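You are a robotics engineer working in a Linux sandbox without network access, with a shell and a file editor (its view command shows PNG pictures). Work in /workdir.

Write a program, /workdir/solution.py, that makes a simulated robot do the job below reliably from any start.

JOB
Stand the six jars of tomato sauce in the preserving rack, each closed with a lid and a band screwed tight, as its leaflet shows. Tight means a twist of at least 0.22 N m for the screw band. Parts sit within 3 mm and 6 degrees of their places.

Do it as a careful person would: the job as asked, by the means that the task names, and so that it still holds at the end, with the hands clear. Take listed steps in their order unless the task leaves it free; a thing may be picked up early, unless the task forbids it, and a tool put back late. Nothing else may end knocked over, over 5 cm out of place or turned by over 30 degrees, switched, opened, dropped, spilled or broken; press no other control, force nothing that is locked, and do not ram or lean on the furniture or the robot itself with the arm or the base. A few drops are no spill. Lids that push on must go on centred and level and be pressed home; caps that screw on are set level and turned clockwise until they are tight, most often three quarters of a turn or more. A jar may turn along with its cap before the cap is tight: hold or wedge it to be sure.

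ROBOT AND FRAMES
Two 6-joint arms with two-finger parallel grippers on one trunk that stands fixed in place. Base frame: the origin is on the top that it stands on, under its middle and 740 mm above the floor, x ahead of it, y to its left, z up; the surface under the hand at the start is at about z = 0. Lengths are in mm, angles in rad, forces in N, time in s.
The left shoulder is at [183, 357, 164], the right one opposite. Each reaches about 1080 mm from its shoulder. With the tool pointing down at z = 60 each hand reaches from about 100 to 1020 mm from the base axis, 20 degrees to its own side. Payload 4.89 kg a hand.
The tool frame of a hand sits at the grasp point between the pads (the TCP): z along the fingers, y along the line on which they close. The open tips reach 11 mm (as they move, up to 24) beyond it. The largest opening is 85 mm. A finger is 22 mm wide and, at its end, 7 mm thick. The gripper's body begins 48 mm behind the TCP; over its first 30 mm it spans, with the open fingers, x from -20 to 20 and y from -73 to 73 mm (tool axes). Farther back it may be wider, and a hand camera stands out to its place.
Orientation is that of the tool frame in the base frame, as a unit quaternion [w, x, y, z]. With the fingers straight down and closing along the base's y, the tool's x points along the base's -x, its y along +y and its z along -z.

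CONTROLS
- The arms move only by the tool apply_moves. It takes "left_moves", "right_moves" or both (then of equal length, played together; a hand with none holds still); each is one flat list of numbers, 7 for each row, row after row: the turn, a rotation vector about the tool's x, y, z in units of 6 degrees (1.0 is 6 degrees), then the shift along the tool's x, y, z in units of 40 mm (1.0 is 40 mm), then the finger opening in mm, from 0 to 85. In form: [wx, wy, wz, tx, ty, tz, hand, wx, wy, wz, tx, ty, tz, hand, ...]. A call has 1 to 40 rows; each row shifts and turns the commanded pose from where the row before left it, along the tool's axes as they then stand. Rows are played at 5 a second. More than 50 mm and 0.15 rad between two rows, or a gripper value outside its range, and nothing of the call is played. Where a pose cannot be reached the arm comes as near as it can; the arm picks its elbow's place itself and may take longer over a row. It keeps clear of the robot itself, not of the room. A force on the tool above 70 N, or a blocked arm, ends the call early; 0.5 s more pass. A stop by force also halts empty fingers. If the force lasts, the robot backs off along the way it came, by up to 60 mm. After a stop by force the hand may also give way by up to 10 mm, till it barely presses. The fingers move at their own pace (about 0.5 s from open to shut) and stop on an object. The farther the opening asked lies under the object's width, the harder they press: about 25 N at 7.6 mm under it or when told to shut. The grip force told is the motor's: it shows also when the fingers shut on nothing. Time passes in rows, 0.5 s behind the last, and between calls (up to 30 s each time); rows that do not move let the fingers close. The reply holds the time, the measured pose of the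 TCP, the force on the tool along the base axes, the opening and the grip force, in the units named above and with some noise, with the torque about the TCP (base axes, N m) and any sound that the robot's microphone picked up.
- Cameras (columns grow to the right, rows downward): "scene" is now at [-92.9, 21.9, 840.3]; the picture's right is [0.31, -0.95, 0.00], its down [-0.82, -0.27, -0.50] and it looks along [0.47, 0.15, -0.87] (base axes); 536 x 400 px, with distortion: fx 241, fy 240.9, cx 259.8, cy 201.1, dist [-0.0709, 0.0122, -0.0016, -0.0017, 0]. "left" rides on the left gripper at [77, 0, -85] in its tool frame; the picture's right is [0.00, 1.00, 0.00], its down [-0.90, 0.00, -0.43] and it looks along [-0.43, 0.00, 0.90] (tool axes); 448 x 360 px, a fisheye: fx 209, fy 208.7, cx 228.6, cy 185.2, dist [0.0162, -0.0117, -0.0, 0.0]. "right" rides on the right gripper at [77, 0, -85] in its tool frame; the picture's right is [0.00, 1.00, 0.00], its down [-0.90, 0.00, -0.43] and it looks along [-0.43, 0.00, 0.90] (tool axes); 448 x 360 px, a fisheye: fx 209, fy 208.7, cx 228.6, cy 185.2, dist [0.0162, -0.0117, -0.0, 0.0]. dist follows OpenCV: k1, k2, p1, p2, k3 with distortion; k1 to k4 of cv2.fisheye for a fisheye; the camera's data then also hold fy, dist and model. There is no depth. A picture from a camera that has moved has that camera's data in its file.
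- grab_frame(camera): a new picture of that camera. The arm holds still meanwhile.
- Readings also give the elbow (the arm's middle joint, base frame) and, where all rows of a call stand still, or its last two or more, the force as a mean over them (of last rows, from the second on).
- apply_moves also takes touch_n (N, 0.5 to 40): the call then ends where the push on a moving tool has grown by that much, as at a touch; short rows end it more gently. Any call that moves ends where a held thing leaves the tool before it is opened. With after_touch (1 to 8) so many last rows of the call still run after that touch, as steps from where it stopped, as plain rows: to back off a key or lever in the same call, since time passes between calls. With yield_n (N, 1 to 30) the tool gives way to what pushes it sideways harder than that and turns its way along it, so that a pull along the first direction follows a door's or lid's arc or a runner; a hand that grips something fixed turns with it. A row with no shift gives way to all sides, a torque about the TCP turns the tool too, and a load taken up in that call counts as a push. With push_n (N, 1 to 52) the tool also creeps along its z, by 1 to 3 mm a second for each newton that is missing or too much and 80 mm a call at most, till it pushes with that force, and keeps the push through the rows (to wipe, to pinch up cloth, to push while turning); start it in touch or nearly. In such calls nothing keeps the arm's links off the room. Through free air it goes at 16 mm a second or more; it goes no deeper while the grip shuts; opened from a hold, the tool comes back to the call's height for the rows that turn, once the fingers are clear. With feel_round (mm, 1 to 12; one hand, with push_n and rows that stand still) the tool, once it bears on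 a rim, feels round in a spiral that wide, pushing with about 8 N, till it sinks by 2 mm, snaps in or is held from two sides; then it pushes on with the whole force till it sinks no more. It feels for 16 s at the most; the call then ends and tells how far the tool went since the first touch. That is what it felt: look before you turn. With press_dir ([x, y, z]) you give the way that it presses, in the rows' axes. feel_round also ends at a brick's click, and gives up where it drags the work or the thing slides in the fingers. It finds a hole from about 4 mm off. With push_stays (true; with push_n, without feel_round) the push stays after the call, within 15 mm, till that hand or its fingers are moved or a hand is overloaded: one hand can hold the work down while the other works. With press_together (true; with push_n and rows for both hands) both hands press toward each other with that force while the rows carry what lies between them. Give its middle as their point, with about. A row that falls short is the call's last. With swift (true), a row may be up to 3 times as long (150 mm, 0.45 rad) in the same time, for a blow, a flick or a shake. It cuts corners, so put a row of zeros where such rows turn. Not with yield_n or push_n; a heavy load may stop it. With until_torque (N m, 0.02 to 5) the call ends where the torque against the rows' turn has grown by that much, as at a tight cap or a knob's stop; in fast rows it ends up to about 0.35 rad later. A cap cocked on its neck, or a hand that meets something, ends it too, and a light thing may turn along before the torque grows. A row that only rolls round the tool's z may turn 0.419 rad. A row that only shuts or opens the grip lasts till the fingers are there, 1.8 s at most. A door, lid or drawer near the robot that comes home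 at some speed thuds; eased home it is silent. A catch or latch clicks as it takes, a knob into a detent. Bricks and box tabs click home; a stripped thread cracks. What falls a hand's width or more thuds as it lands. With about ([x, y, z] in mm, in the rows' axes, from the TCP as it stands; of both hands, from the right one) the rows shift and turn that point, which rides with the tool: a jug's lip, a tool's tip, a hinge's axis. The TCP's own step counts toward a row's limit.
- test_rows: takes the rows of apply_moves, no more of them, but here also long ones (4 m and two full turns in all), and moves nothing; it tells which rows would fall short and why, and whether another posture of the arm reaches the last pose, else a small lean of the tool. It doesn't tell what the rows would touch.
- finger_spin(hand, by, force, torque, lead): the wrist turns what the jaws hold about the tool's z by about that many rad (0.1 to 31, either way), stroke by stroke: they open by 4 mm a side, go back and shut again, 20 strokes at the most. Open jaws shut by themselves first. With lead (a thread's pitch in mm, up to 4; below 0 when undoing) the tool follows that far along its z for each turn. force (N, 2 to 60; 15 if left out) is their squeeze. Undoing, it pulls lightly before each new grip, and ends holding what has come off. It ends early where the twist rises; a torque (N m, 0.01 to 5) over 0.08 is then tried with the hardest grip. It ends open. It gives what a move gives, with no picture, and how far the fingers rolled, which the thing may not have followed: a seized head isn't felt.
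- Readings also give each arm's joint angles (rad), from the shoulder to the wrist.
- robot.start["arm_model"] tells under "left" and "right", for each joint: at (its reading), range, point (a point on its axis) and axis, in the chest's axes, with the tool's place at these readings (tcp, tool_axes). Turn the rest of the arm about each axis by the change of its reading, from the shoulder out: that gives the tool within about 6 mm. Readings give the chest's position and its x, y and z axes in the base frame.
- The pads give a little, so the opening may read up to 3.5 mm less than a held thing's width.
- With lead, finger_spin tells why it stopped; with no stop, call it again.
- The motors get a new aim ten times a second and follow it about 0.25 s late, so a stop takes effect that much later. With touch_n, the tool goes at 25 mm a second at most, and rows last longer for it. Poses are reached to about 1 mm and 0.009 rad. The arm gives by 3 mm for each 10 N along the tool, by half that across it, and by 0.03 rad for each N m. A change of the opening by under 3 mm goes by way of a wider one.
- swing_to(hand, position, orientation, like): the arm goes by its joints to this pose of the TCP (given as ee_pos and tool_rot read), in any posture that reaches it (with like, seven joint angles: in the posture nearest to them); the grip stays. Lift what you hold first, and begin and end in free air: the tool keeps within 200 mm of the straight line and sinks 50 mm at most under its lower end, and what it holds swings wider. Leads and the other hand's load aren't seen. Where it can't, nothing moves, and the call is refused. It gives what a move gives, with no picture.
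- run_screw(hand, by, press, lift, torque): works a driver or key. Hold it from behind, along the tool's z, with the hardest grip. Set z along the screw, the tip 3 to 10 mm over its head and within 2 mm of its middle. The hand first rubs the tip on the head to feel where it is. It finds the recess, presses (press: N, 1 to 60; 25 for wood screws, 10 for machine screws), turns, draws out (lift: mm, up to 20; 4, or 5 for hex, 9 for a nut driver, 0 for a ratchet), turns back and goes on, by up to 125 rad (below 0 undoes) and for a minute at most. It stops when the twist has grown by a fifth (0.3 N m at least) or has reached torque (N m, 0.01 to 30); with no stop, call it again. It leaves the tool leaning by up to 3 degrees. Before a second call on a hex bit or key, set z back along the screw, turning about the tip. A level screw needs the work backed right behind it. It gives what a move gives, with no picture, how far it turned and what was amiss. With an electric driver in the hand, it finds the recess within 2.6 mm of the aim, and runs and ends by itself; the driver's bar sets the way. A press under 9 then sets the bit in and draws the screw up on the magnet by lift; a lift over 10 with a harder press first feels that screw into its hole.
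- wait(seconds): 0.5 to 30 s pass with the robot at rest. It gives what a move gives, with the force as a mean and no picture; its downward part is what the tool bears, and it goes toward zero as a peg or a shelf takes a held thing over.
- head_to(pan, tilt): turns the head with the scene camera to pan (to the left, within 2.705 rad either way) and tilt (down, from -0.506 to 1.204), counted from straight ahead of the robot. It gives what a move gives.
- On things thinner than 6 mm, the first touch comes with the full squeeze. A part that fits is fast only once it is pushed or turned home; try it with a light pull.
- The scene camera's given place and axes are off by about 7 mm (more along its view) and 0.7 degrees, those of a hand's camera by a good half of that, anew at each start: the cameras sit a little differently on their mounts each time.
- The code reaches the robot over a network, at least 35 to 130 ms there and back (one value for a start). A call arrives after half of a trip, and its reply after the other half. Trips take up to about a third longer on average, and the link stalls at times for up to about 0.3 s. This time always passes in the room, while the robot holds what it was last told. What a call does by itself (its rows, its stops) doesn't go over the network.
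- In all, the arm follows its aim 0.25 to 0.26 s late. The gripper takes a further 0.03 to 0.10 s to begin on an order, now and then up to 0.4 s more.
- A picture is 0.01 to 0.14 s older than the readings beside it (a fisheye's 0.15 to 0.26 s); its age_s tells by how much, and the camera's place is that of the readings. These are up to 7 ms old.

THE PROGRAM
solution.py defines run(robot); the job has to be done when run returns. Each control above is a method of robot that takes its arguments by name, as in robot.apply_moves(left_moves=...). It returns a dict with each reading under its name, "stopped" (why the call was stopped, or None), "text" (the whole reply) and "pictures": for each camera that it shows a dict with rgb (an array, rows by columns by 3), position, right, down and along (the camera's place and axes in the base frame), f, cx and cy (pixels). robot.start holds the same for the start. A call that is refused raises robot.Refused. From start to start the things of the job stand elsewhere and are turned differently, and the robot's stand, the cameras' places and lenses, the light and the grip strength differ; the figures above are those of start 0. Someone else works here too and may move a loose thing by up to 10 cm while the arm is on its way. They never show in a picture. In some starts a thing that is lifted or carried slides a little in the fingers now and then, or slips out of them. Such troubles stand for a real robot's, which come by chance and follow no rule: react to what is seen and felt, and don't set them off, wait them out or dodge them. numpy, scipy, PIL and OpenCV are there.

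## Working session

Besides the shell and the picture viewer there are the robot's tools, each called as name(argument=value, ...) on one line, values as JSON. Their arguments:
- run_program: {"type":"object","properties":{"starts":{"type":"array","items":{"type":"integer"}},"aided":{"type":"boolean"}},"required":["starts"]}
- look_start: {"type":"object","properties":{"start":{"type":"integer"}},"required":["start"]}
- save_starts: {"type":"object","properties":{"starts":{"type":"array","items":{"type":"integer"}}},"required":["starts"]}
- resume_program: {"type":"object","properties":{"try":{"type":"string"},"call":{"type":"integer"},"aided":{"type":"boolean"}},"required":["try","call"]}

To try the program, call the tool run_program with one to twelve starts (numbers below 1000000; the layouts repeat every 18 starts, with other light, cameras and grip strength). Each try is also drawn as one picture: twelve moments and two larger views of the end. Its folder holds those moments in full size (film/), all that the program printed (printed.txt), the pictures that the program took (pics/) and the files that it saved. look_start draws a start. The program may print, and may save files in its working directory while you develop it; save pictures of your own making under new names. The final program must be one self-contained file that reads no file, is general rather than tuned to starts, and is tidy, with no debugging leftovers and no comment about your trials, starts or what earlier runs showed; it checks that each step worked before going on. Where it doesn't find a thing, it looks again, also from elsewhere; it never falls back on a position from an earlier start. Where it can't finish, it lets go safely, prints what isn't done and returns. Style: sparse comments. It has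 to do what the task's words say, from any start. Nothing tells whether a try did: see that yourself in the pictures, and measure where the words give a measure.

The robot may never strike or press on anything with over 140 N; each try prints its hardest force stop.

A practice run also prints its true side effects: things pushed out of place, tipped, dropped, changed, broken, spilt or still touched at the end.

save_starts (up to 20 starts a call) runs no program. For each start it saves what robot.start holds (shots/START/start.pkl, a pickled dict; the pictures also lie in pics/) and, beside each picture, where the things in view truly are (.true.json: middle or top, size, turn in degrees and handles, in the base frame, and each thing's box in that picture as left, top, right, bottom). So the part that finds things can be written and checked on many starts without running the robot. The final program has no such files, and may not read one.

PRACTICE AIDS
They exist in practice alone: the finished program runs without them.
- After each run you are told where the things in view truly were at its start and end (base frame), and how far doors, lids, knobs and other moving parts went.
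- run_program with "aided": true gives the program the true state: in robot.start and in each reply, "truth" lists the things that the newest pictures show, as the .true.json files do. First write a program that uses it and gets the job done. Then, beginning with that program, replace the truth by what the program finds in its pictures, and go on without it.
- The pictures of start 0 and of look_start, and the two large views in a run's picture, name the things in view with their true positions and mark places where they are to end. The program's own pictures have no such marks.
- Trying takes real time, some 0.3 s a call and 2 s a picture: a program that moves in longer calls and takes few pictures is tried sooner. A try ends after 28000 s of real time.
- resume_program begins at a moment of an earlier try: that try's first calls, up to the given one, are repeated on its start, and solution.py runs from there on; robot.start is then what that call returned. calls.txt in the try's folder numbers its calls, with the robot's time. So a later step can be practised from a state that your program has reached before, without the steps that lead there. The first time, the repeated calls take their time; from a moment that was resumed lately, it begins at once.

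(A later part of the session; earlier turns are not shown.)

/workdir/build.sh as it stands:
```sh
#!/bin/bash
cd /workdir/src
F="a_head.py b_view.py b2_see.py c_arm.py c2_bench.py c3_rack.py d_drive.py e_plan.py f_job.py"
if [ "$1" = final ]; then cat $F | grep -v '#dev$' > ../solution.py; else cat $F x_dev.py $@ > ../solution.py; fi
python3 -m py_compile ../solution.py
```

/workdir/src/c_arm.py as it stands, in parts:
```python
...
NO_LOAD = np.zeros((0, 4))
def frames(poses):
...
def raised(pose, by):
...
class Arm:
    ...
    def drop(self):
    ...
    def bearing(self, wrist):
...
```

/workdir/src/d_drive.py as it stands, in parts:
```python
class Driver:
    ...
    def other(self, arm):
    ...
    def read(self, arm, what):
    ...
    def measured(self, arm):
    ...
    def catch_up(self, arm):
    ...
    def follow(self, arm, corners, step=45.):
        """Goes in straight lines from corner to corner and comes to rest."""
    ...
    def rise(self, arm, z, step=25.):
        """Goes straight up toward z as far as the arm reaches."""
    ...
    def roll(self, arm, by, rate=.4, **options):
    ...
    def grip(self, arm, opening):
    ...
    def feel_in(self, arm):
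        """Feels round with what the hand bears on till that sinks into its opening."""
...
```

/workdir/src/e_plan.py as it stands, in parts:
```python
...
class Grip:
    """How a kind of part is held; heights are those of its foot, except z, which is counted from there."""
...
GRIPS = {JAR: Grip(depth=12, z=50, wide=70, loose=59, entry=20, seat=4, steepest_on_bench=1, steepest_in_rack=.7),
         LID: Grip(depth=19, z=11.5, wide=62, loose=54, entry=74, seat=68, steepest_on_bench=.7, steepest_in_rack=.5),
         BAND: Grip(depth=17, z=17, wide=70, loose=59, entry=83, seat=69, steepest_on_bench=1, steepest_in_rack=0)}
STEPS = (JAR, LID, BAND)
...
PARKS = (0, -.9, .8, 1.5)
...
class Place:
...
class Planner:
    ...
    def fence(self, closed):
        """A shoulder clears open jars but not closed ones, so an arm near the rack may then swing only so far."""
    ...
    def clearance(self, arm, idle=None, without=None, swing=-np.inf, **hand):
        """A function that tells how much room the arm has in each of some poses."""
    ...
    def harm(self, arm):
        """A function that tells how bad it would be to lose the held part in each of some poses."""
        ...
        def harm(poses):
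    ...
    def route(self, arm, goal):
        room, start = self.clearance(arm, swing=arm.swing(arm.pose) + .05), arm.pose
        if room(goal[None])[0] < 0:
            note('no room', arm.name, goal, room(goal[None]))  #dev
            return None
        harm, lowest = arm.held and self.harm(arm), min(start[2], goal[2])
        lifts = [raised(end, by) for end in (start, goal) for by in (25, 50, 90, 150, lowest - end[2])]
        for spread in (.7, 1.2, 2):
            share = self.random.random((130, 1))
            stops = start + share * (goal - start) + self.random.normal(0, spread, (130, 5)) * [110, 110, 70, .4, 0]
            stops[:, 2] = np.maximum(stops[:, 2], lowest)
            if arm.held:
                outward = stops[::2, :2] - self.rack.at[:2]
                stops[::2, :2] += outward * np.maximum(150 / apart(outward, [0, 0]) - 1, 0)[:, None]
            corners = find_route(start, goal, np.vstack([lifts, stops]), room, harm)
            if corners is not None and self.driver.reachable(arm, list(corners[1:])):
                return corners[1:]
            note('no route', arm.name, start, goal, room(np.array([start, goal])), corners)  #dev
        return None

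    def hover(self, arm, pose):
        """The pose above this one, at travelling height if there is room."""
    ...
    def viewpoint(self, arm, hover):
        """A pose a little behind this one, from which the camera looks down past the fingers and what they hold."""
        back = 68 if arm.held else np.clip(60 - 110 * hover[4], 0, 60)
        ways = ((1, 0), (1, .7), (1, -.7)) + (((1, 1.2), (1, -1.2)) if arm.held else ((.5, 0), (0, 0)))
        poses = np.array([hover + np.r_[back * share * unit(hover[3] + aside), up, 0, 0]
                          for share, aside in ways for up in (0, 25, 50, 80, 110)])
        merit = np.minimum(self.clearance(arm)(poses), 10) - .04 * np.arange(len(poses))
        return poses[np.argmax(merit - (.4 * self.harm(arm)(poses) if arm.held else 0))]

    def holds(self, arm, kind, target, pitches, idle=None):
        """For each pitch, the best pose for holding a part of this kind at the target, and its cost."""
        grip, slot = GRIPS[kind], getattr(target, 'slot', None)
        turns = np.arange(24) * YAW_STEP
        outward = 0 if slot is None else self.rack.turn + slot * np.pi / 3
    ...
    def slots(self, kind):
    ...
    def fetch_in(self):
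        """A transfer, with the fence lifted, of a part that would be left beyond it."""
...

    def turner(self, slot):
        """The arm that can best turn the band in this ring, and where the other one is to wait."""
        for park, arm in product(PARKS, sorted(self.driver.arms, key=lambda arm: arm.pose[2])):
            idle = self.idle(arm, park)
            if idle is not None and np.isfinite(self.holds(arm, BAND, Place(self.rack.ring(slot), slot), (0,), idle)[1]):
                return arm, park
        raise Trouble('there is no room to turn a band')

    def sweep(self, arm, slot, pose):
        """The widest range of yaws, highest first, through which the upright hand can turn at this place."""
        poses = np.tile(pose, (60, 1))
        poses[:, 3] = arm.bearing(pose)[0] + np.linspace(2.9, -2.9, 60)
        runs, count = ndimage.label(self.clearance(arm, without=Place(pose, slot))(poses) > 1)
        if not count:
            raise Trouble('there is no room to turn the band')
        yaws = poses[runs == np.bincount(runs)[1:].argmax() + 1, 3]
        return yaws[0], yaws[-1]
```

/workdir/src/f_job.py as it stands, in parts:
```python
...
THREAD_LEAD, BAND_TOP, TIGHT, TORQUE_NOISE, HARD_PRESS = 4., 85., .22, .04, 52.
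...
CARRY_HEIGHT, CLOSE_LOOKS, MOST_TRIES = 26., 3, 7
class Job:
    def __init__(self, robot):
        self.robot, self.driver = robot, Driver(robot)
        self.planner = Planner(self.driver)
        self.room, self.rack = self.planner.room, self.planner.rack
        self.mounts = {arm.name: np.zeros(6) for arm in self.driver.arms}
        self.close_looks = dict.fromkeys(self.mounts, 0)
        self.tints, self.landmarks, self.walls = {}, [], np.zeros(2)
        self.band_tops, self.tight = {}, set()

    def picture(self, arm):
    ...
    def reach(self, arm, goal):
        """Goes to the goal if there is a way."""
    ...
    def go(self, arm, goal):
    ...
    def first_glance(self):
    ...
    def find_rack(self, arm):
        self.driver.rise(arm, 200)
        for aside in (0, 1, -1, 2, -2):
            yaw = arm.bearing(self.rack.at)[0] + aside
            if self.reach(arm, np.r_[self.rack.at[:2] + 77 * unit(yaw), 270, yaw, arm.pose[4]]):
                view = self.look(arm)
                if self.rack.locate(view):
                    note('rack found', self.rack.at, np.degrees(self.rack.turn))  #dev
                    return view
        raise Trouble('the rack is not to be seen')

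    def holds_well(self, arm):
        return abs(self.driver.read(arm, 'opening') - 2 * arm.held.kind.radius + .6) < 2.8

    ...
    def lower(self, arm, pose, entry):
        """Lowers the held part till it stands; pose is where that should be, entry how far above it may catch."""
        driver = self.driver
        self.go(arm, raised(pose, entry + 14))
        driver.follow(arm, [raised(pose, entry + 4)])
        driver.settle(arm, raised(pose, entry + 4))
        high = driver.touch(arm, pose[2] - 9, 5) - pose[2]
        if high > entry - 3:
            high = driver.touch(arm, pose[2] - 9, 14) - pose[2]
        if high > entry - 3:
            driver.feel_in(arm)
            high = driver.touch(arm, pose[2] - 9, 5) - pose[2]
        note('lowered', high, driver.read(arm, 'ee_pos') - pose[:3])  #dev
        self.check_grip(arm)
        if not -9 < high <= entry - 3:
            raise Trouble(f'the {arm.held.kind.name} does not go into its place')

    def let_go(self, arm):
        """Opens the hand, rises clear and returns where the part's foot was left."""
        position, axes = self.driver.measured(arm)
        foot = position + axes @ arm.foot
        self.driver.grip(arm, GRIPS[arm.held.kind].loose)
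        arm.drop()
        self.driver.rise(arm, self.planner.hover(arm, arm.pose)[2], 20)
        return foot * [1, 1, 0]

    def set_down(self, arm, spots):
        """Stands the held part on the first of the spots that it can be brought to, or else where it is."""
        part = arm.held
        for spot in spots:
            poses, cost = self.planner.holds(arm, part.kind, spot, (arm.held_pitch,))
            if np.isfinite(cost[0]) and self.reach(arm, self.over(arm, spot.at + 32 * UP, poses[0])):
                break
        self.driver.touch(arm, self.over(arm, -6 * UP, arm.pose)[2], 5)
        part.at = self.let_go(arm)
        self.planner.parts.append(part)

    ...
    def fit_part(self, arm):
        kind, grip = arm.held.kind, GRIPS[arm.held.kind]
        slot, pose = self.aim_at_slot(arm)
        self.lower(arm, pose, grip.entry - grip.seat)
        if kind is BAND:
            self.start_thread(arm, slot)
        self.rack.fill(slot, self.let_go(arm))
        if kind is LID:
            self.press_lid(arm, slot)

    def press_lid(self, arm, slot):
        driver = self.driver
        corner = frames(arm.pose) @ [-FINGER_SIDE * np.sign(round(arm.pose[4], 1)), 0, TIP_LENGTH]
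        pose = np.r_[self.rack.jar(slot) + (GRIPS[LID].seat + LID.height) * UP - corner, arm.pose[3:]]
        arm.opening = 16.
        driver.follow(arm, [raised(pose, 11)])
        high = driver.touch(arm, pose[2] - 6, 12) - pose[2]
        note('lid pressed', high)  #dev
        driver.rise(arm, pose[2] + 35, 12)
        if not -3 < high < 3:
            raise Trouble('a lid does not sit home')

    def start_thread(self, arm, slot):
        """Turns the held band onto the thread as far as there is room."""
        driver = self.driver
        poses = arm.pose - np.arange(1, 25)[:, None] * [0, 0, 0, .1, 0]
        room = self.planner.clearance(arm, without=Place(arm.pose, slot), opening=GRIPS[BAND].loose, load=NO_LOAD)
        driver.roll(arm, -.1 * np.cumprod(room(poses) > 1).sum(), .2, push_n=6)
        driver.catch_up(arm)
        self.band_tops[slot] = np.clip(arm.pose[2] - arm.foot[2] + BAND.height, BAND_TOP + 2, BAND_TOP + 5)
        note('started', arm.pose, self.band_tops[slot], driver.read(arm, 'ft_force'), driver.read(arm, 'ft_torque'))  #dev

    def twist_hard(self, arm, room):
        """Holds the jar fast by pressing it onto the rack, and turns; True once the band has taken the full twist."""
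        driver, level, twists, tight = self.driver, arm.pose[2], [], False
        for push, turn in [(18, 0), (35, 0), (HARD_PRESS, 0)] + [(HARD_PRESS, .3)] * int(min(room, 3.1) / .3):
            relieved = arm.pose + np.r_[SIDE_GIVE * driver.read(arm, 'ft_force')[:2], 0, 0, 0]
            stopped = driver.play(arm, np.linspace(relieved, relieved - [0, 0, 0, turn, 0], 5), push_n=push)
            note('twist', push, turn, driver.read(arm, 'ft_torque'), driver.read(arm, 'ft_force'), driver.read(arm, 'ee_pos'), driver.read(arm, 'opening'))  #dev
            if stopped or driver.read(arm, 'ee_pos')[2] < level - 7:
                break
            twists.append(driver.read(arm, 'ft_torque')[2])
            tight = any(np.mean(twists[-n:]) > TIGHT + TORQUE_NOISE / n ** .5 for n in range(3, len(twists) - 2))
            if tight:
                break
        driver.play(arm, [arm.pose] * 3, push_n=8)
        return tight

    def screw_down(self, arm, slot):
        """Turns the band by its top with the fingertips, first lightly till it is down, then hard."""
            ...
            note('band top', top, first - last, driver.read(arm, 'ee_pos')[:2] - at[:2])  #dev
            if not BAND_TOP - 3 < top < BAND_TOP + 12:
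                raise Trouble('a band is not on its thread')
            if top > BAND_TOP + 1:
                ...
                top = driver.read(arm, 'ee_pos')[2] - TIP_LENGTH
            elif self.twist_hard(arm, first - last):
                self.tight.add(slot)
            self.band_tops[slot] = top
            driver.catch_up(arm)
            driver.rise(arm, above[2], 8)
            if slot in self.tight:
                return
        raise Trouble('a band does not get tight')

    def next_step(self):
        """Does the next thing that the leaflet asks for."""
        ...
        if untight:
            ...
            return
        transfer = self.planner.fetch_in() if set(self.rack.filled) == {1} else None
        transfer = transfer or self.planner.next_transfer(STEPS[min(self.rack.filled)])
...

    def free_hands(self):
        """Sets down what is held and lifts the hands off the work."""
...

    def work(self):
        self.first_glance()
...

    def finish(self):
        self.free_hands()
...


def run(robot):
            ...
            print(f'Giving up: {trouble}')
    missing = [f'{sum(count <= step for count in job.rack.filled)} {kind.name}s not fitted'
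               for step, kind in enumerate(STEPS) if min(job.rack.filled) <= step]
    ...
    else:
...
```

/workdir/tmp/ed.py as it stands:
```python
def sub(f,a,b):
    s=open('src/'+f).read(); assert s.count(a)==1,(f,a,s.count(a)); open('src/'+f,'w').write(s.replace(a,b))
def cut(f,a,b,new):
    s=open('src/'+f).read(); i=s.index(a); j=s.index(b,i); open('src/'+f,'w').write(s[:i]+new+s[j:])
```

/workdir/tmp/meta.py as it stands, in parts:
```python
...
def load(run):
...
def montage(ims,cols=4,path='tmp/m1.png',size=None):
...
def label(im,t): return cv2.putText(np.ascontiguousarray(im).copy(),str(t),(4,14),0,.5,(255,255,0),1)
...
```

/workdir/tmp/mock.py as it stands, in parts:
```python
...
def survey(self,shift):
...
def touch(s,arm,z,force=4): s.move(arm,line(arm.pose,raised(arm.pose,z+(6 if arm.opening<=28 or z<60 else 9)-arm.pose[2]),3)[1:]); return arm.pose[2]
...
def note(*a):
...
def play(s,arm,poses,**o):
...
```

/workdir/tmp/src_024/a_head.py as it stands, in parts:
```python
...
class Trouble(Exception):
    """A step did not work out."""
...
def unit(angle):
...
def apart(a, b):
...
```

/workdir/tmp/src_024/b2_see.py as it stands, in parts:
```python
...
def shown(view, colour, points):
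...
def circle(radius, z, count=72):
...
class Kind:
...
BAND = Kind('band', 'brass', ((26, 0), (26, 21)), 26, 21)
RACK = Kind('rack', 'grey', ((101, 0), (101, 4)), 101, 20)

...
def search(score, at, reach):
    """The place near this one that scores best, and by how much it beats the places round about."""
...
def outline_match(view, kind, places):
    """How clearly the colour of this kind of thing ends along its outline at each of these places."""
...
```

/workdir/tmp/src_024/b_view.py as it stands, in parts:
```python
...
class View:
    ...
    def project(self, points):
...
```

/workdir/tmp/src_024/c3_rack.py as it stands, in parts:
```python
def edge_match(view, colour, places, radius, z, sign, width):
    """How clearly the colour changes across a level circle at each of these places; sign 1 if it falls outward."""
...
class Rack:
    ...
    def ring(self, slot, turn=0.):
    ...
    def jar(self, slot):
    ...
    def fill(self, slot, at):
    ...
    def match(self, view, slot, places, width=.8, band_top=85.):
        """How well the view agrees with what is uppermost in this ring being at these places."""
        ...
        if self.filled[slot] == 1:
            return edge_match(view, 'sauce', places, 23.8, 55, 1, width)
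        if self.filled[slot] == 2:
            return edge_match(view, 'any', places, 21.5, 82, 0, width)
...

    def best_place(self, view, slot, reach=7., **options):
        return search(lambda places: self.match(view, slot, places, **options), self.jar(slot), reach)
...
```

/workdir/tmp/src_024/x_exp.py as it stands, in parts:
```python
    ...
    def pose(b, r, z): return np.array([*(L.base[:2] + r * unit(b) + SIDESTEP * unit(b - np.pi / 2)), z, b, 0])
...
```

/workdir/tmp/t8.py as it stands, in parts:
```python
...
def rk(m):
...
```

```bash
cd /workdir && cat > tmp/e2.py <<'E'
import sys; sys.path.insert(0,'tmp')
from ed import *
sub('e_plan.py','LID: Grip(depth=19, z=11.5,','LID: Grip(depth=19, z=7,')
sub('e_plan.py','BAND: Grip(depth=17, z=17,','BAND: Grip(depth=17, z=14,')
sub('e_plan.py','''        poses = np.array([hover + np.r_[back * share * unit(hover[3] + aside), up, 0, 0]
''','''        poses = np.array([hover + np.r_[back * share * unit(hover[3] + aside), up - 120 * min(hover[4], 0), 0, 0]
''')
sub('f_job.py','''        if high > entry - 3:
            high = driver.touch(arm, pose[2] - 9, 14) - pose[2]
        if high > entry - 3:
''','''        if high > entry - 2:
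            high = driver.touch(arm, pose[2] - 9, 14) - pose[2]
        if high > entry - 2:
''')
sub('f_job.py','if not -9 < high <= entry - 3:','if not -9 < high <= entry - 2:')
sub('f_job.py','if not -3 < high < 3:','if not -1.5 < high < 2.5:')
sub('f_job.py','''            yaw = arm.bearing(self.rack.at)[0] + aside
            if self.reach(arm, np.r_[self.rack.at[:2] + 77 * unit(yaw), 270, yaw, arm.pose[4]]):
''','''            pose = np.r_[self.rack.at, arm.bearing(self.rack.at)[0] + aside, arm.pose[4]]
            if self.reach(arm, pose - np.r_[frames(pose) @ [77, 0, 270], 0, 0]):
''')
E
python3 tmp/e2.py && ./build.sh && (timeout 570 python3 tmp/mock.py 1,8,5,3,6,7,9,10 > tmp/o1.txt 2>&1 & timeout 570 python3 tmp/mock.py 13,0,2,11,12,14,16,17 > tmp/o2.txt 2>&1; wait); cat tmp/o1.txt tmp/o2.txt | grep -v 'All six' | cut -c1-300
```

```text
5 557s cpu 25 [7132. 2225.  795.  118.] L L L L L NR L+0.45 L L L L L L+0.45 L L L L R(-0.9) R-0.65* L
1 581s cpu 25 [8622. 1890.  809.  102.] L L L NR L L-0.25 L+0.25 L* L* L L L L L-0.25 L+0.25 L L L L R(-0.9) R(-0.9)
10 531s cpu 14 [6358. 1498.  716.   82.] R R R R L+0.25 L+0.45 L L L L L R-0.45 R R R L L L
the left hand finds no way; looking again
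3 567s cpu 16 [6686. 1273.  775.   73.] R R L L+0.25 L+0.65 L-0.90* L+0.95* L L L L R R+0.25 R+0.25 R R R R L(-0.9) L+0.25* L
6 556s cpu 18 [6720. 1461.  726.   77.] R R R R R L+0.65 L L L R R R+0.25 R R R L L+0.25* L L+0.45* L
7 564s cpu 18 [7533. 1726.  806.   93.] R L L L L L-0.25 L L L L L L-0.25 L L L L L L-0.65* NR R
8 546s cpu 16 [8104. 2021.  784.  111.] R R R L L L-0.45 L L L L L L-0.45 L L L L L L+0.25* L
9 561s cpu 15 [6922. 1607.  752.   83.] R R R L L L+0.45 L L L L L L L L L L(-0.9) L+0.45* L L+0.45* L
0 528s cpu 14 [7843. 1763.  778.   98.] L L L L L+0.65 L+0.65 L L L L L L+0.25 L L L L L L
2 567s cpu 19 [6670. 1473.  792.   82.] R R R R R R-0.45 R R R R R R+0.25 R R R R R-0.25* R R-0.45* R
11 548s cpu 17 [7548. 1928.  781.  101.] R R L L L L+0.65 L L L L L L-0.45 L L L L L L-0.45* L
13 532s cpu 15 [6624. 1510.  736.   83.] L L L L L+0.65 L+0.95* L L L L L L L L L L L L L
14 567s cpu 19 [7560. 1296.  788.   72.] R R L L+0.25 L+0.45 L+0.25 L L L L L R R R L L L+0.25* L L-0.45* L
16 564s cpu 15 [6809. 1387.  767.   78.] R R R R R L L L L L R R-0.45 R R R R R(-0.9) R-0.45* R
17 570s cpu 17 [6979. 1401.  789.   80.] R R R L L+0.25 L+0.25 L L L L L R R L L L(-0.9) L-0.25* L L+0.25* L
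```

```bash
cd /workdir && timeout 570 python3 tmp/mock.py 3 v 2>&1 | grep -B6 -A3 'finds no way; ' | cut -c1-200; python3 -c "
import pickle; print(sorted(pickle.load(open('tmp/ba.pkl','rb'))))"
```

```text
took 85.3 0.1 [-0.20 -0.10 0.50] [-30.26 -0.00 51.80]
seat 1 [362.43 -59.56 63.55 -0.70 0.65] [414.52 -103.27 93.55 -0.70 0.65] ([0.00 0.00 0.00] None)
settle [0.00 -0.00 -0.00] [0.00 -0.00 -0.00]
lowered -3 [0.00 -0.00 -3.00]
transfer left 0 8.28 [67.36 287.64 57.46 1.57 -0.90] Place(at=array([190., 140.,   0.]), slot=None)
no room left [67.36 287.64 229.48 1.57 -0.90] [-23.11]
the left hand finds no way; looking again
TROUBLE the left hand finds no way
transfer left 0 8.42 [67.36 287.28 56.98 -1.57 0.95] Place(at=array([190., 140.,   0.]), slot=None)
pick jar [67.36 297.04 0.00] [0.00 0.00 0.00] 1 None
['011_start0', '011_start2', '011_start5', '012_start1', '012_start10', '012_start11', '012_start13', '012_start14', '012_start16', '012_start17', '012_start3', '012_start6', '012_start7', '012_start8', '012_start9']
```

```bash
cd /workdir && cat > tmp/e3.py <<'E'
import sys; sys.path.insert(0,'tmp')
from ed import *
cut('e_plan.py','''        back = 68 if arm.held else np.clip''','''        merit = np.minimum(self.clearance(arm)(poses), 10)''','''        if arm.held:
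            back, ups = 68, np.roll([0, 25, 50, 80, 110], min(round(hover[4] / .25), 0))
        else:
            back, ups = np.clip(60 - 110 * hover[4], 0, 60), (0, 25, 50, 80, 110)
        ways = ((1, 0), (1, .7), (1, -.7)) + (((1, 1.2), (1, -1.2)) if arm.held else ((.5, 0), (0, 0)))
        poses = np.array([hover + np.r_[back * share * unit(hover[3] + aside), up, 0, 0]
                          for share, aside in ways for up in ups])
''')
E
python3 tmp/e3.py; sed -n '/def viewpoint/,/def holds/p' src/e_plan.py
```

```text
    def viewpoint(self, arm, hover):
        """A pose a little behind this one, from which the camera looks down past the fingers and what they hold."""
        if arm.held:
            back, ups = 68, np.roll([0, 25, 50, 80, 110], min(round(hover[4] / .25), 0))
        else:
            back, ups = np.clip(60 - 110 * hover[4], 0, 60), (0, 25, 50, 80, 110)
        ways = ((1, 0), (1, .7), (1, -.7)) + (((1, 1.2), (1, -1.2)) if arm.held else ((.5, 0), (0, 0)))
        poses = np.array([hover + np.r_[back * share * unit(hover[3] + aside), up, 0, 0]
                          for share, aside in ways for up in ups])
        merit = np.minimum(self.clearance(arm)(poses), 10) - .04 * np.arange(len(poses))
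        return poses[np.argmax(merit - (.4 * self.harm(arm)(poses) if arm.held else 0))]

    def holds(self, arm, kind, target, pitches, idle=None):
```

```bash
cd /workdir && cat > tmp/e3.py <<'E'
import sys; sys.path.insert(0,'tmp')
from ed import *
cut('e_plan.py','''        if arm.held:
            back, ups = 68''','''    def holds(self''','''        back = 68 if arm.held else np.clip(60 - 110 * hover[4], 0, 60)
        ways = ((1, 0), (1, .7), (1, -.7)) + (((1, 1.2), (1, -1.2)) if arm.held else ((.5, 0), (0, 0)))
        poses = np.array([hover + np.r_[back * share * unit(hover[3] + aside), up, 0, 0]
                          for share, aside in ways for up in (0, 25, 50, 80, 110)])
        merit = np.minimum(self.clearance(arm)(poses), 10) - .04 * np.arange(len(poses))
        if arm.held:
            too_low = np.maximum(hover[2] - 110 * hover[4] - poses[:, 2], 0)
            merit -= .4 * self.harm(arm)(poses) + .02 * too_low
        return poses[merit.argmax()]

''')
E
python3 tmp/e3.py; ./build.sh; cat > tmp/st3.py <<'E'
import glob,re,sys,numpy as np
from collections import defaultdict
D=defaultdict(list)
for f in sorted(glob.glob('runs/*/log.txt')):
    if int(f[5:8])<int(sys.argv[1]): continue
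    L=[l for l in open(f) if re.match(r'\d+ c',l)]; kind=None
    for i,l in enumerate(L):
        w=l.split()
        if w[3]=='pick': kind=w[4]
        if w[3]=='seat' and ' measure ' in L[i-1]:
            v=[np.array(x.split(),float) for x in re.findall(r'\[([^\]]*)\]',l)]
            d=v[1][:2]-v[0][:2]; aside=abs((np.arctan2(d[1],d[0])-v[0][3]+np.pi)%(2*np.pi)-np.pi)
            D[kind,float(np.sign(v[0][4])),round(aside*2)/2].append((float(L[i-1].split()[5]),np.hypot(*v[3]) if len(v)>3 else np.nan))
for k in sorted(D):
    a=np.array(D[k]); print(k,len(a),'sure',np.percentile(a[:,0],[0,10,50]).round(2),'err',np.nanpercentile(a[:,1],[50,90,100]).round(1) if np.isfinite(a[:,1]).any() else '')
E
python3 tmp/st3.py 22
```

```text
('band', 0.0, 0.0) 29 sure [0.34 0.42 0.49] err [0.7 1.4 1.8]
('band', 0.0, 0.5) 21 sure [0.42 0.44 0.51] err [0.8 1.4 1.9]
('band', 0.0, 1.0) 47 sure [0.36 0.45 0.52] err [0.7 1.1 2. ]
('jar', -1.0, 0.0) 2 sure [0.25 0.25 0.27] err [0.9 1.4 1.6]
('jar', -1.0, 1.0) 2 sure [0.35 0.36 0.39] err [1.9 2.2 2.3]
('jar', 0.0, 0.0) 49 sure [0.2  0.42 0.79] err [0.9 1.9 2.7]
('jar', 0.0, 0.5) 37 sure [0.51 0.54 0.68] err [0.9 1.4 3.1]
('jar', 1.0, 0.0) 9 sure [0.62 0.69 0.79] err [0.8 1.1 1.9]
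('jar', 1.0, 0.5) 7 sure [0.69 0.69 0.74] err [0.6 0.8 0.9]
('jar', 1.0, 1.0) 3 sure [0.66 0.68 0.75] err [0.7 1.1 1.2]
('lid', -1.0, 0.0) 1 sure [0.62 0.62 0.62] err [0.7 0.7 0.7]
('lid', -1.0, 1.0) 12 sure [0.12 0.17 0.23] err [2.3 3.6 3.9]
('lid', 0.0, 0.0) 60 sure [0.39 0.54 0.62] err [0.7 1.2 1.5]
('lid', 0.0, 0.5) 21 sure [0.44 0.45 0.51] err [1.7 2.4 2.5]
('lid', 0.0, 1.0) 3 sure [0.35 0.36 0.4 ] err [1.4 3.6 4.2]
('lid', 1.0, 0.0) 2 sure [0.66 0.67 0.7 ] err [0.9 1.2 1.2]
('lid', 1.0, 0.5) 6 sure [0.53 0.53 0.63] err [1.6 2.2 2.3]
('lid', 1.0, 1.0) 3 sure [0.34 0.35 0.38] err [1.4 1.5 1.6]
```

```bash
cd /workdir && cat > tmp/t9.py <<'E'
import sys,glob,re; sys.path.insert(0,'tmp')
from t8 import *
import pickle
S=[]
for f in sorted(glob.glob('runs/02[247]_*/log.txt')):
    L=[l for l in open(f) if re.match(r'\d+ c',l)]; kind=None; M=None
    for l in L:
        w=l.split()
        if w[3]=='pick': kind=w[4]
        if w[3]=='seat' and kind=='lid':
            M=M or load(f[5:-8]); m=M[int(w[2][1:])]; slot=int(w[4]); r=rk(m)
            c=np.array([t['centre'] for t in m['truth'] if 'sauce' in t['name']],float); c=c[apart(c,r.jar(slot)).argmin()]
            if apart(c,r.jar(slot))<8: S.append((m,slot,c))
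pickle.dump(S,open('tmp/lidseat.pkl','wb'))
V=[(vw(m),rk(m),s,c) for m,s,c in S]
sl=np.array([apart(v.position,c)/(v.position[2]-55) for v,r,s,c in V]); 
for col,rad,z in (('sauce',23.8,55),('sauce',23.8,53),('sauce',23.8,51),('sauce',23.8,57),('sauce',23,55),('sauce',24.5,53)):
    E=[]
    for v,r,s,c in V:
        at,u=search(lambda p:edge_match(v,col,p,rad,z,1,.8),r.jar(s),7); d=(c-v.position)[:2]; d/=np.hypot(*d); e=(at-c)[:2]
        E.append((e@d,np.hypot(*e),u))
    E=np.array(E)
    print(col,rad,z,*['| n%d along %.1f err %.1f/%.1f sure %.2f'%(k.sum(),E[k,0].mean(),np.median(E[k,1]),E[k,1].max(),np.median(E[k,2])) for k in (sl<.2,(sl>=.2)&(sl<.45),sl>=.45)])
ims=[]
for i in np.argsort(sl)[[20,70,80,88,94,98,102,-1]]:
    v,r,s,c=V[i]; p=v.project(np.r_[c[:2],50]).astype(int); im=cv2.resize(np.pad(v.rgb,((60,60),(60,60),(0,0)))[p[1]:p[1]+120,p[0]:p[0]+120],(360,360),interpolation=cv2.INTER_CUBIC)
    for rad,z,colr in ((23.8,55,(0,255,0)),(22,74,(0,255,255))):
        for q in (v.project(np.r_[c[:2],0]+circle(rad,z,24))-p+60+.5)*3: cv2.circle(im,tuple(q.astype(int)),1,colr)
    ims.append(label(im,'%.2f'%sl[i]))
montage(ims,4)
E
python3 tmp/t9.py
```

```text
sauce 23.8 55 | n62 along -0.1 err 0.7/1.5 sure 0.62 | n31 along -1.5 err 1.6/2.5 sure 0.53 | n15 along 0.4 err 3.0/5.8 sure 0.23
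sauce 23.8 53 | n62 along 0.1 err 0.8/1.7 sure 0.65 | n31 along -0.9 err 1.0/2.7 sure 0.49 | n15 along 2.0 err 3.9/6.9 sure 0.23
sauce 23.8 51 | n62 along 0.4 err 0.7/1.7 sure 0.65 | n31 along -0.0 err 0.9/3.2 sure 0.42 | n15 along 3.8 err 5.3/8.9 sure 0.23
sauce 23.8 57 | n62 along -0.2 err 0.8/1.6 sure 0.52 | n31 along -2.2 err 2.4/3.1 sure 0.54 | n15 along -1.4 err 3.2/5.5 sure 0.23
sauce 23 55 | n62 along 0.2 err 0.8/1.5 sure 0.65 | n31 along -1.1 err 1.2/4.0 sure 0.40 | n15 along 1.6 err 3.4/7.3 sure 0.21
sauce 24.5 53 | n62 along -0.0 err 0.8/1.6 sure 0.50 | n31 along -0.9 err 1.2/2.0 sure 0.53 | n15 along 0.4 err 1.8/5.9 sure 0.23
```

View /workdir/tmp/m1.png

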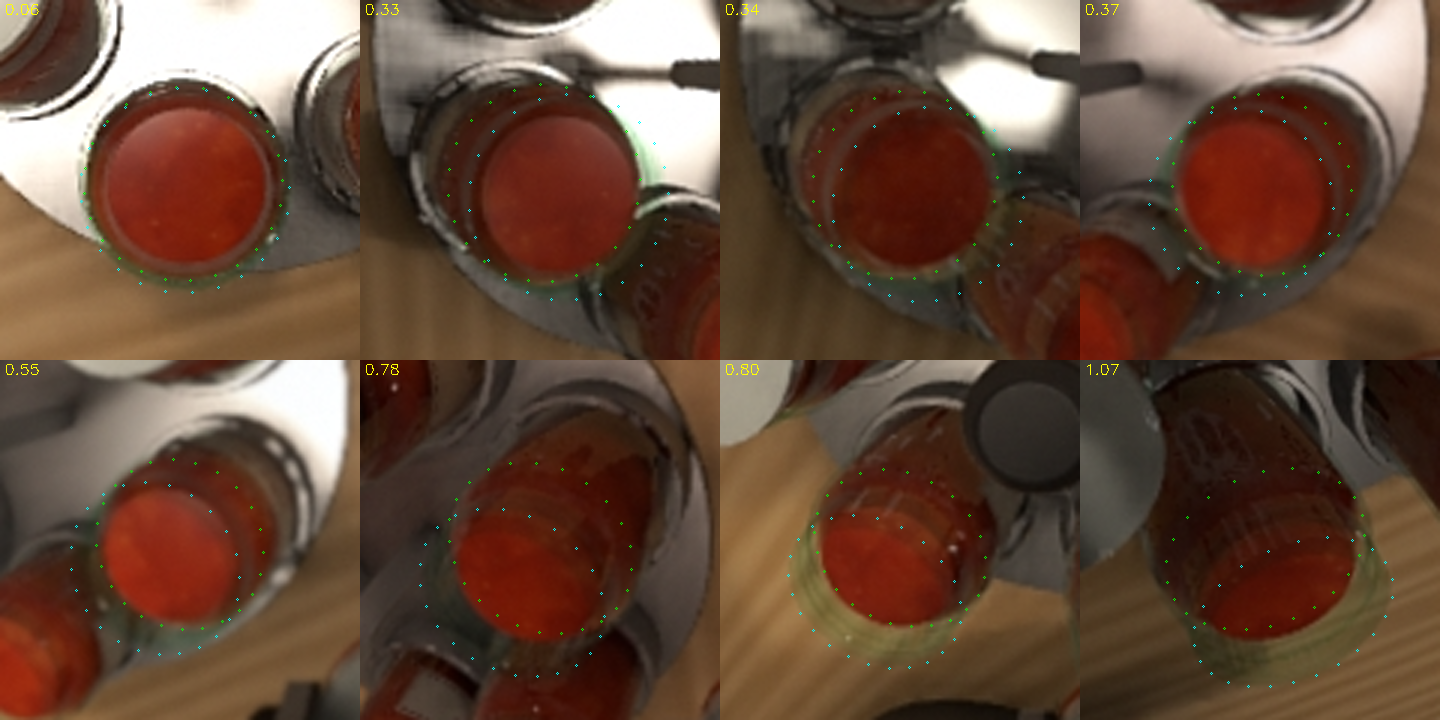

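```bash
cd /workdir && cat > tmp/t10.py <<'E'
import sys,glob,re; sys.path.insert(0,'tmp')
from t8 import *
import pickle
S=pickle.load(open('tmp/lidseat.pkl','rb'))
V=[(vw(m),rk(m),s,c) for m,s,c in S]
sl=np.array([apart(v.position,c)/(v.position[2]-55) for v,r,s,c in V]); 
def hull(v,p,col,shape): return outline_match(v,Kind('x',col,shape,26,70),p)
T={}
for r,z in ((18.5,63),(18.5,61),(18.5,65),(19,63),(18,63)): T['disc %s %s'%(r,z)]=lambda v,p,r=r,z=z:edge_match(v,'any',p,r,z,0,.8)
for col in ('sauce','red'):
    T['hull '+col]=lambda v,p,col=col:hull(v,p,col,((24,24),(24,54),(18.5,63)))
T['both']=lambda v,p:(hull(v,p,'sauce',((24,24),(24,54),(18.5,63)))+edge_match(v,'any',p,18.5,63,0,.8))/2
T['both2']=lambda v,p:(edge_match(v,'sauce',p,24,54,1,.8)+edge_match(v,'any',p,18.5,63,0,.8))/2
for name,f in T.items():
    E=[]
    for v,r,s,c in V:
        at,u=search(lambda p:f(v,p),r.jar(s),7); d=(c-v.position)[:2]; d/=np.hypot(*d); e=(at-c)[:2]
        E.append((e@d,np.hypot(*e),u))
    E=np.array(E)
    print(name,*['| al %.1f err %.1f/%.1f sure %.2f/%.2f'%(E[k,0].mean(),np.median(E[k,1]),E[k,1].max(),np.median(E[k,2]),E[k,2].min()) for k in (sl<.2,(sl>=.2)&(sl<.45),sl>=.45)])
E
python3 tmp/t10.py
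```

```text
disc 18.5 63 | al -0.2 err 1.0/3.2 sure 0.25/0.19 | al -0.3 err 1.8/2.6 sure 0.31/0.23 | al -0.2 err 1.1/2.6 sure 0.29/0.26
disc 18.5 61 | al -0.0 err 0.8/2.3 sure 0.27/0.18 | al 0.6 err 1.4/2.6 sure 0.30/0.22 | al 1.8 err 1.5/3.2 sure 0.28/0.27
disc 18.5 65 | al -0.5 err 1.6/3.4 sure 0.26/0.18 | al -1.0 err 2.1/2.9 sure 0.34/0.25 | al -1.9 err 2.2/3.5 sure 0.31/0.28
disc 19 63 | al -0.4 err 1.9/3.4 sure 0.27/0.19 | al -0.3 err 1.7/2.6 sure 0.33/0.27 | al -0.4 err 1.5/3.8 sure 0.29/0.24
disc 18 63 | al -0.1 err 0.9/2.3 sure 0.28/0.17 | al -0.2 err 1.2/2.1 sure 0.30/0.22 | al 0.1 err 1.1/2.4 sure 0.29/0.26
hull sauce | al 0.0 err 0.8/1.7 sure 0.74/0.52 | al -0.0 err 0.8/1.6 sure 0.69/0.56 | al 0.9 err 1.5/4.1 sure 0.51/0.35
hull red | al 0.3 err 0.8/3.6 sure 0.40/0.23 | al -0.1 err 0.9/2.0 sure 0.49/0.32 | al 0.1 err 1.4/2.5 sure 0.46/0.27
both | al -0.1 err 0.7/1.6 sure 0.48/0.35 | al -0.2 err 1.1/1.6 sure 0.48/0.39 | al 0.4 err 1.0/2.4 sure 0.39/0.31
both2 | al -0.1 err 0.6/1.8 sure 0.41/0.28 | al -1.1 err 1.3/2.2 sure 0.39/0.30 | al -0.1 err 1.1/2.5 sure 0.24/0.19
```

```bash
cd /workdir && cat > tmp/e4.py <<'E'
import sys; sys.path.insert(0,'tmp')
from ed import *
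sub('c3_rack.py','''            return edge_match(view, 'sauce', places, 23.8, 55, 1, width)
''','''            return .6 * outline_match(view, SAUCE, places) + .4 * edge_match(view, 'any', places, 18, 63, 0, width)
''')
sub('b2_see.py','''RACK = Kind(''','''SAUCE = Kind('sauce', 'sauce', ((24, 24), (24, 54), (18.5, 63)), 24, 63)
RACK = Kind(''')
E
python3 tmp/e4.py; ./build.sh; cat > tmp/t11.py <<'E'
import sys,glob,re; sys.path.insert(0,'tmp')
from t8 import *
import pickle
S=pickle.load(open('tmp/lidseat.pkl','rb'))
V=[(vw(m),rk(m),s,c) for m,s,c in S]
sl=np.array([apart(v.position,c)/(v.position[2]-55) for v,r,s,c in V]); E=[]
for v,r,s,c in V:
    at,u=r.best_place(v,s); r.at=r.at+[25,10,0]; E.append((apart(at,c),u,r.best_place(v,s)[1]))
E=np.array(E)
print(*['| err %.1f/%.1f sure %.2f/%.2f moved %.2f'%(np.median(E[k,0]),E[k,0].max(),np.median(E[k,1]),E[k,1].min(),E[k,2].max()) for k in (sl<.2,(sl>=.2)&(sl<.45),sl>=.45)])
# colours of ring tops in all later survey views near the rack
from collections import defaultdict
D=defaultdict(list)
for f in sorted(glob.glob('runs/02[0247]_*/log.txt')):
    L=[l.split() for l in open(f) if re.match(r'\d+ c',l)]; sv=[(int(w[2][1:]),int(w[4])) for w in L if w[3]=='survey'][1:5]
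    if not sv: continue
    M=load(f[5:-8])
    for last,n in sv:
        if last+1>=len(M): continue
        r=rk(M[last+1]); m=min(M[last-n+1:last+1],key=lambda m:apart(m['shot']['position'],r.at)); v=vw(m)
        for s in range(6):
            at=r.jar(s)
            D[r.filled[s]].append([shown(v,'red',at+circle(10,63)).mean(),shown(v,'grey',at+circle(10,83)).mean(),shown(v,'brass',at+circle(23,85)).mean(),apart(v.position,r.at)])
for k in sorted(D): print(k,len(D[k]),*[np.percentile(c,[0,5,50,95,100]).round(2) for c in np.array(D[k]).T])
E
python3 tmp/t11.py
```

```text
| err 0.7/1.5 sure 0.54/0.38 moved 0.15 | err 0.8/1.7 sure 0.52/0.43 moved 0.17 | err 1.1/2.7 sure 0.42/0.31 moved 0.14
0 58 [0. 0. 0. 0. 0.] [0.32 0.42 0.99 1.   1.  ] [0.   0.   0.   0.03 0.03] [ 22.71  50.88  98.09 130.2  131.01]
1 120 [0.   0.23 1.   1.   1.  ] [0.   0.   0.   0.35 0.84] [0.   0.   0.   0.03 0.04] [ 22.71  45.17  78.4  124.37 131.01]
2 151 [0. 0. 0. 0. 0.] [0.97 1.   1.   1.   1.  ] [0.   0.   0.   0.   0.01] [ 33.11  51.39  98.87 148.09 170.33]
3 61 [0.   0.   0.   0.   0.01] [0.74 0.94 0.99 1.   1.  ] [0.   0.09 0.82 0.97 0.99] [ 33.11  58.56 117.16 131.2  170.33]
```

```bash
cd /workdir && cat > tmp/e5.py <<'E'
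import sys; sys.path.insert(0,'tmp')
from ed import *
sub('c3_rack.py','''    def best_place(self''','''    def shows_more(self, view, slot):
        """Whether a view from above shows the next part to be in this ring already."""
        colour, radius, z = (('red', 10, 63), ('grey', 10, 83), ('brass', 22, 88))[self.filled[slot]]
        return shown(view, colour, self.jar(slot) + circle(radius, z)).mean() > .5

    def best_place(self''')
sub('f_job.py','''        self.band_tops, self.tight = {}, set()
''','''        self.band_tops, self.unfastened = np.full(6, BAND_TOP + 4), set()
''')
sub('f_job.py','''    def holds_well(self, arm):''','''    def recount(self):
        """Looks in the rack for a part that is missing from the bench."""
        step = min(self.rack.filled)
        if step < 3 and sum(part.kind is STEPS[step] for part in self.planner.parts) < self.rack.filled.count(step):
            arm = min(self.driver.arms, key=lambda arm: apart(arm.base, self.rack.at))
            self.park(self.driver.other(arm))
            view = self.find_rack(arm)
            for place in self.planner.slots(STEPS[step]):
                if self.rack.shows_more(view, place.slot):
                    note('found in the rack', place.slot)  #dev
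                    self.count_in(place.slot, self.rack.jar(place.slot))

    def count_in(self, slot, at):
        if self.rack.filled[slot]:
            self.unfastened.add(slot)
        self.rack.fill(slot, at)

    def holds_well(self, arm):''')
sub('f_job.py','''            self.start_thread(arm, slot)
        self.rack.fill(slot, self.let_go(arm))
''','''            self.start_thread(arm, slot)
        self.count_in(slot, self.foot_of(arm))
        self.let_go(arm)
''')
cut('f_job.py','''    def let_go(self, arm):''','''    def set_down(''','''    def foot_of(self, arm):
        position, axes = self.driver.measured(arm)
        return (position + axes @ arm.foot) * [1, 1, 0]

    def let_go(self, arm):
        opening = GRIPS[arm.held.kind].loose
        arm.drop()
        self.driver.grip(arm, opening)
        self.driver.rise(arm, self.planner.hover(arm, arm.pose)[2], 20)

''')
sub('f_job.py','''        part.at = self.let_go(arm)
''','''        part.at = self.foot_of(arm)
        self.let_go(arm)
''')
cut('f_job.py','''        driver.follow(arm, [raised(pose, 11)])''','''    def twist_hard(''','''        driver.follow(arm, [raised(pose, 11)])
        high = driver.touch(arm, pose[2] - 6, 12) - pose[2]
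        if high > 2.5:
            driver.feel_in(arm)
            high = driver.touch(arm, pose[2] - 6, 12) - pose[2]
        note('lid pressed', high)  #dev
        driver.rise(arm, pose[2] + 35, 12)
        if not -1.5 < high < 2.5:
            raise Trouble('a lid does not sit home')
        self.unfastened.remove(slot)

    def start_thread(self, arm, slot):
        """Turns the held band onto the thread as far as there is room."""
        poses = arm.pose - np.arange(25)[:, None] * [0, 0, 0, .1, 0]
        room = self.planner.clearance(arm, without=Place(arm.pose, slot), opening=GRIPS[BAND].loose, load=NO_LOAD)
        self.driver.play(arm, poses[:1 + np.cumprod(room(poses[1:]) > 1).sum():2], push_n=6)
        self.driver.catch_up(arm)
        note('started', arm.pose, arm.pose[2] - arm.foot[2] + BAND.height, self.driver.read(arm, 'ft_force'), self.driver.read(arm, 'ft_torque'))  #dev

''')
sub('f_job.py','''            elif self.twist_hard(arm, first - last):
                self.tight.add(slot)
''','''            elif self.twist_hard(arm, first - last):
                self.unfastened.remove(slot)
''')
sub('f_job.py','''            if slot in self.tight:
                return
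''','''            if slot not in self.unfastened:
                return
''')
cut('f_job.py','''    def next_step(self):''','''        transfer = self.planner.fetch_in()''','''    def fasten(self, slot):
        arm, park, pose = self.planner.turner(slot)
        self.park(self.driver.other(arm), park)
        if self.rack.filled[slot] == 3:
            self.screw_down(arm, slot)
        else:
            self.go(arm, raised(pose, 35))
            self.press_lid(arm, slot)

    def next_step(self):
        """Does the next thing that the leaflet asks for."""
        self.planner.fence(min(self.rack.filled) > 0)
        if self.unfastened:
            self.fasten(min(self.unfastened))
            return
''')
cut('e_plan.py','''    def turner(self, slot):''','''    def sweep(''','''    def turner(self, slot):
        """The arm that can best turn what is in this ring, where the other one is to wait, and a pose for it."""
        for park, arm in product(PARKS, sorted(self.driver.arms, key=lambda arm: arm.pose[2])):
            idle = self.idle(arm, park)
            if idle is not None:
                poses, cost = self.holds(arm, BAND, Place(self.rack.ring(slot), slot), (0,), idle)
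                if np.isfinite(cost[0]):
                    return arm, park, poses[0]
        raise Trouble('there is no room for the hand over a jar')

''')
cut('f_job.py','''    def work(self):''','''    def finish(self):''','''    def to_do(self):
        """What is not done yet, with the number of jars that it is missing for."""
        counts = [sum(count <= step for count in self.rack.filled) for step in range(3)]
        loose = [sum(self.rack.filled[slot] == count for slot in self.unfastened) for count in (2, 3)]
        return {'jars to stand in the rack': counts[0], 'lids to lay on': counts[1],
                'lids to press home': counts[1] + loose[0], 'bands to put on': counts[2],
                'bands to tighten': counts[2] + loose[1]}

    def work(self):
        self.first_glance()
        tries, sure = 0, False
        while left := sum(self.to_do().values()):
            try:
                if not sure:
                    self.free_hands()
                    self.survey(25. * (tries > 1))
                    self.recount()
                sure = True
                self.next_step()
            except (Trouble, self.robot.Refused) as trouble:
                print(f'{trouble}; looking again')
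                note('TROUBLE', trouble)  #dev
                sure = False
            tries = 0 if sum(self.to_do().values()) < left else tries + 1
            if tries > MOST_TRIES:
                raise Trouble('no further step succeeds')

''')
s=open('src/f_job.py').read(); i=s.index("    missing = [f'{sum(count")
open('src/f_job.py','w').write(s[:i]+'''    left = ', '.join(f'{count} {what}' for what, count in job.to_do().items() if count)
    print(f'Not done: {left}.' if left else 'All six jars stand in the rack, closed and tight.')
''')
E
python3 tmp/e5.py; ./build.sh; grep -n 'tight\b' src/f_job.py; timeout 300 python3 tmp/mock.py 0,1 | cut -c1-200
```

```text
283:        driver, level, twists, tight = self.driver, arm.pose[2], [], False
291:            tight = any(np.mean(twists[-n:]) > TIGHT + TORQUE_NOISE / n ** .5 for n in range(3, len(twists) - 2))
292:            if tight:
295:        return tight
333:        raise Trouble('a band does not get tight')
412:    print(f'Not done: {left}.' if left else 'All six jars stand in the rack, closed and tight.')
All six jars stand in the rack, closed and tight.
0 527s cpu 12 [7843. 1763.  772.   98.] L L L L L+0.65 L+0.65 L L L L L L+0.25 L L L L L L
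All six jars stand in the rack, closed and tight.
1 579s cpu 19 [8622. 1892.  802.  102.] L L L NR L L-0.25 L+0.25 L* L* L L L L L-0.25 L+0.25 L L L L R(-0.9) R(-0.9)
```

```bash
cd /workdir && cat > tmp/st4.py <<'E'
import glob,re,sys,numpy as np
for f in sorted(glob.glob('runs/*/log.txt')):
    if int(f[5:8])<int(sys.argv[1]): continue
    L=[l.split() for l in open(f) if re.match(r'\d+ c',l)]; out=[]; tw=[]
    for w in L+[['0','0','0','transfer']]:
        if w[3]=='twist' and w[5]!='0': tw.append(float(w[8].strip(']')))
        if w[3] in('band','transfer') and tw: out.append('[%d:%s]'%(len(tw),','.join('%d'%round(100*t) for t in tw[-3:]))); tw=[]
        if w[3]=='band' and w[4]=='top': out.append('%.1f'%(float(w[5])-85))
        if w[3]=='started': out.append('|')
    if out: print(f[9:-8],*out)
E
python3 tmp/st4.py 24
```

```text
start37 | 3.6 0.5 [1:4] 0.2 [2:15,-13] 0.3 [4:27,29,28] | 4.4 1.0 [7:29,31,26] | 4.0 1.7 0.0 [3:26,22,32] | 3.7 0.1 [3:30,30,30] | 5.0 2.2 0.3 [3:31,27,31]
start39 | 4.0 0.8 [5:16,31,30] | 4.3 1.1 0.2 [3:28,25,27] | 3.6 0.2 [3:22,26,26] | 3.9 0.4 [3:25,23,28] | 3.7 0.3 [3:29,27,30] | 4.2 0.7 [5:17,30,33]
start40 | 5.2 1.8 0.1 [3:26,21,29] | 4.0 0.5 [4:17,25,37] | 3.6 0.3 [4:24,25,24] | 4.6 1.2 0.1 [4:20,25,26] | 4.3 0.7 [5:25,34,28] | 3.8 0.4 [4:16,26,42]
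start41 | 4.1 0.6 [5:35,27,37] | 3.8 0.7 [10:21,18,22] 0.0 [3:25,24,26] | 3.8 0.5 [8:23,27,26] | 3.7 0.1 [3:27,26,23] | 3.8 0.3 [3:22,25,30] | 4.2 0.6 [5:32,30,32]
start42 | 3.7 0.6 [4:26,24,26] | 4.4 0.6 [6:25,25,28] | 3.7 0.2 [5:20,23,33] | 4.0 0.7 [5:23,30,26] | 4.0 0.3 [3:24,38,32] |
start48 | 4.9 1.3 0.3 [3:31,33,30] | 4.1 0.4 [4:25,27,26] | 3.8 0.4 [5:27,16,1] -0.1 [3:25,28,36] | 3.7 0.1 [3:36,40,30] | 4.2 0.9 [7:31,28,31] | 3.9 0.3 [4:27,31,23]
start55 | 3.8 0.6 [4:15,30,32] | 4.0 0.9 1.2 0.1 [3:35,31,32] | 3.6 0.3 [4:28,29,26] | 3.9 0.5 [4:28,30,26] | 3.8 1.0 [8:28,17,31] | 4.6 2.0 0.2 [3:26,36,31]
start56 | 5.1 1.9 0.2 [3:25,21,34] | 4.1 0.7 [5:15,34,34] | 4.2 0.7 [6:24,25,27] | 3.6 0.2 [3:28,28,29] | 3.7 0.2 [3:26,26,23] | 3.8 0.3 [7:26,25,24]
start59 | 4.1 0.3 [4:26,31,24] | 4.3 1.0 [1:3] 0.9 [8:24,16,40] | 4.1 0.7 [4:5,11,-1] 0.2 [3:29,37,30] | 3.5 0.2 [3:33,26,24] | 4.0 0.7 [4:19,25,36] | 4.2 1.0 [7:24,28,29]
start61 | 3.8 0.8 [5:16,29,32] | 3.9 0.2 [3:25,33,34] | 4.1 0.7 [5:34,21,28] | 4.7 1.3 0.1 [3:36,28,25] | 4.8 1.3 0.3 [3:27,23,32] | 3.8 0.2 [3:30,29,32]
start62 | 3.8 0.0 [3:23,21,29] | 4.1 0.9 [8:21,24,33] | 4.9 1.3 0.2 [3:38,32,24] | 3.9 0.7 [5:27,35,24] | 3.8 0.4 [3:22,40,27] | 4.4 0.8 [7:21,26,31]
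start64 | 4.0 0.7 [5:25,28,26] | 4.0 0.7 [4:18,33,25] | 4.1 0.6 [4:25,29,24] | 3.6 0.8 [5:30,26,40] | 4.1 0.4 [4:26,27,25] | 4.1 0.8 [5:31,29,37]
start65 | 3.7 0.1 [3:31,28,33] | 4.0 0.5 [7:22,23,26] | 3.6 0.4 [5:25,21,25] | 5.2 1.7 0.2 [3:24,35,22] | 5.2 1.8 0.4 [3:38,26,29] | 5.2 1.7 0.3 [7:24,24,25]
start67 | 3.8 0.8 [5:28,36,35] | 3.7 0.3 [4:30,32,36] | 3.9 0.3 [4:26,25,27] | 4.0 0.9 [10:22,12,24] 0.1 [3:32,25,25] | 4.1 0.6 [5:32,26,20] | 4.0 0.7 [6:25,29,34]
```

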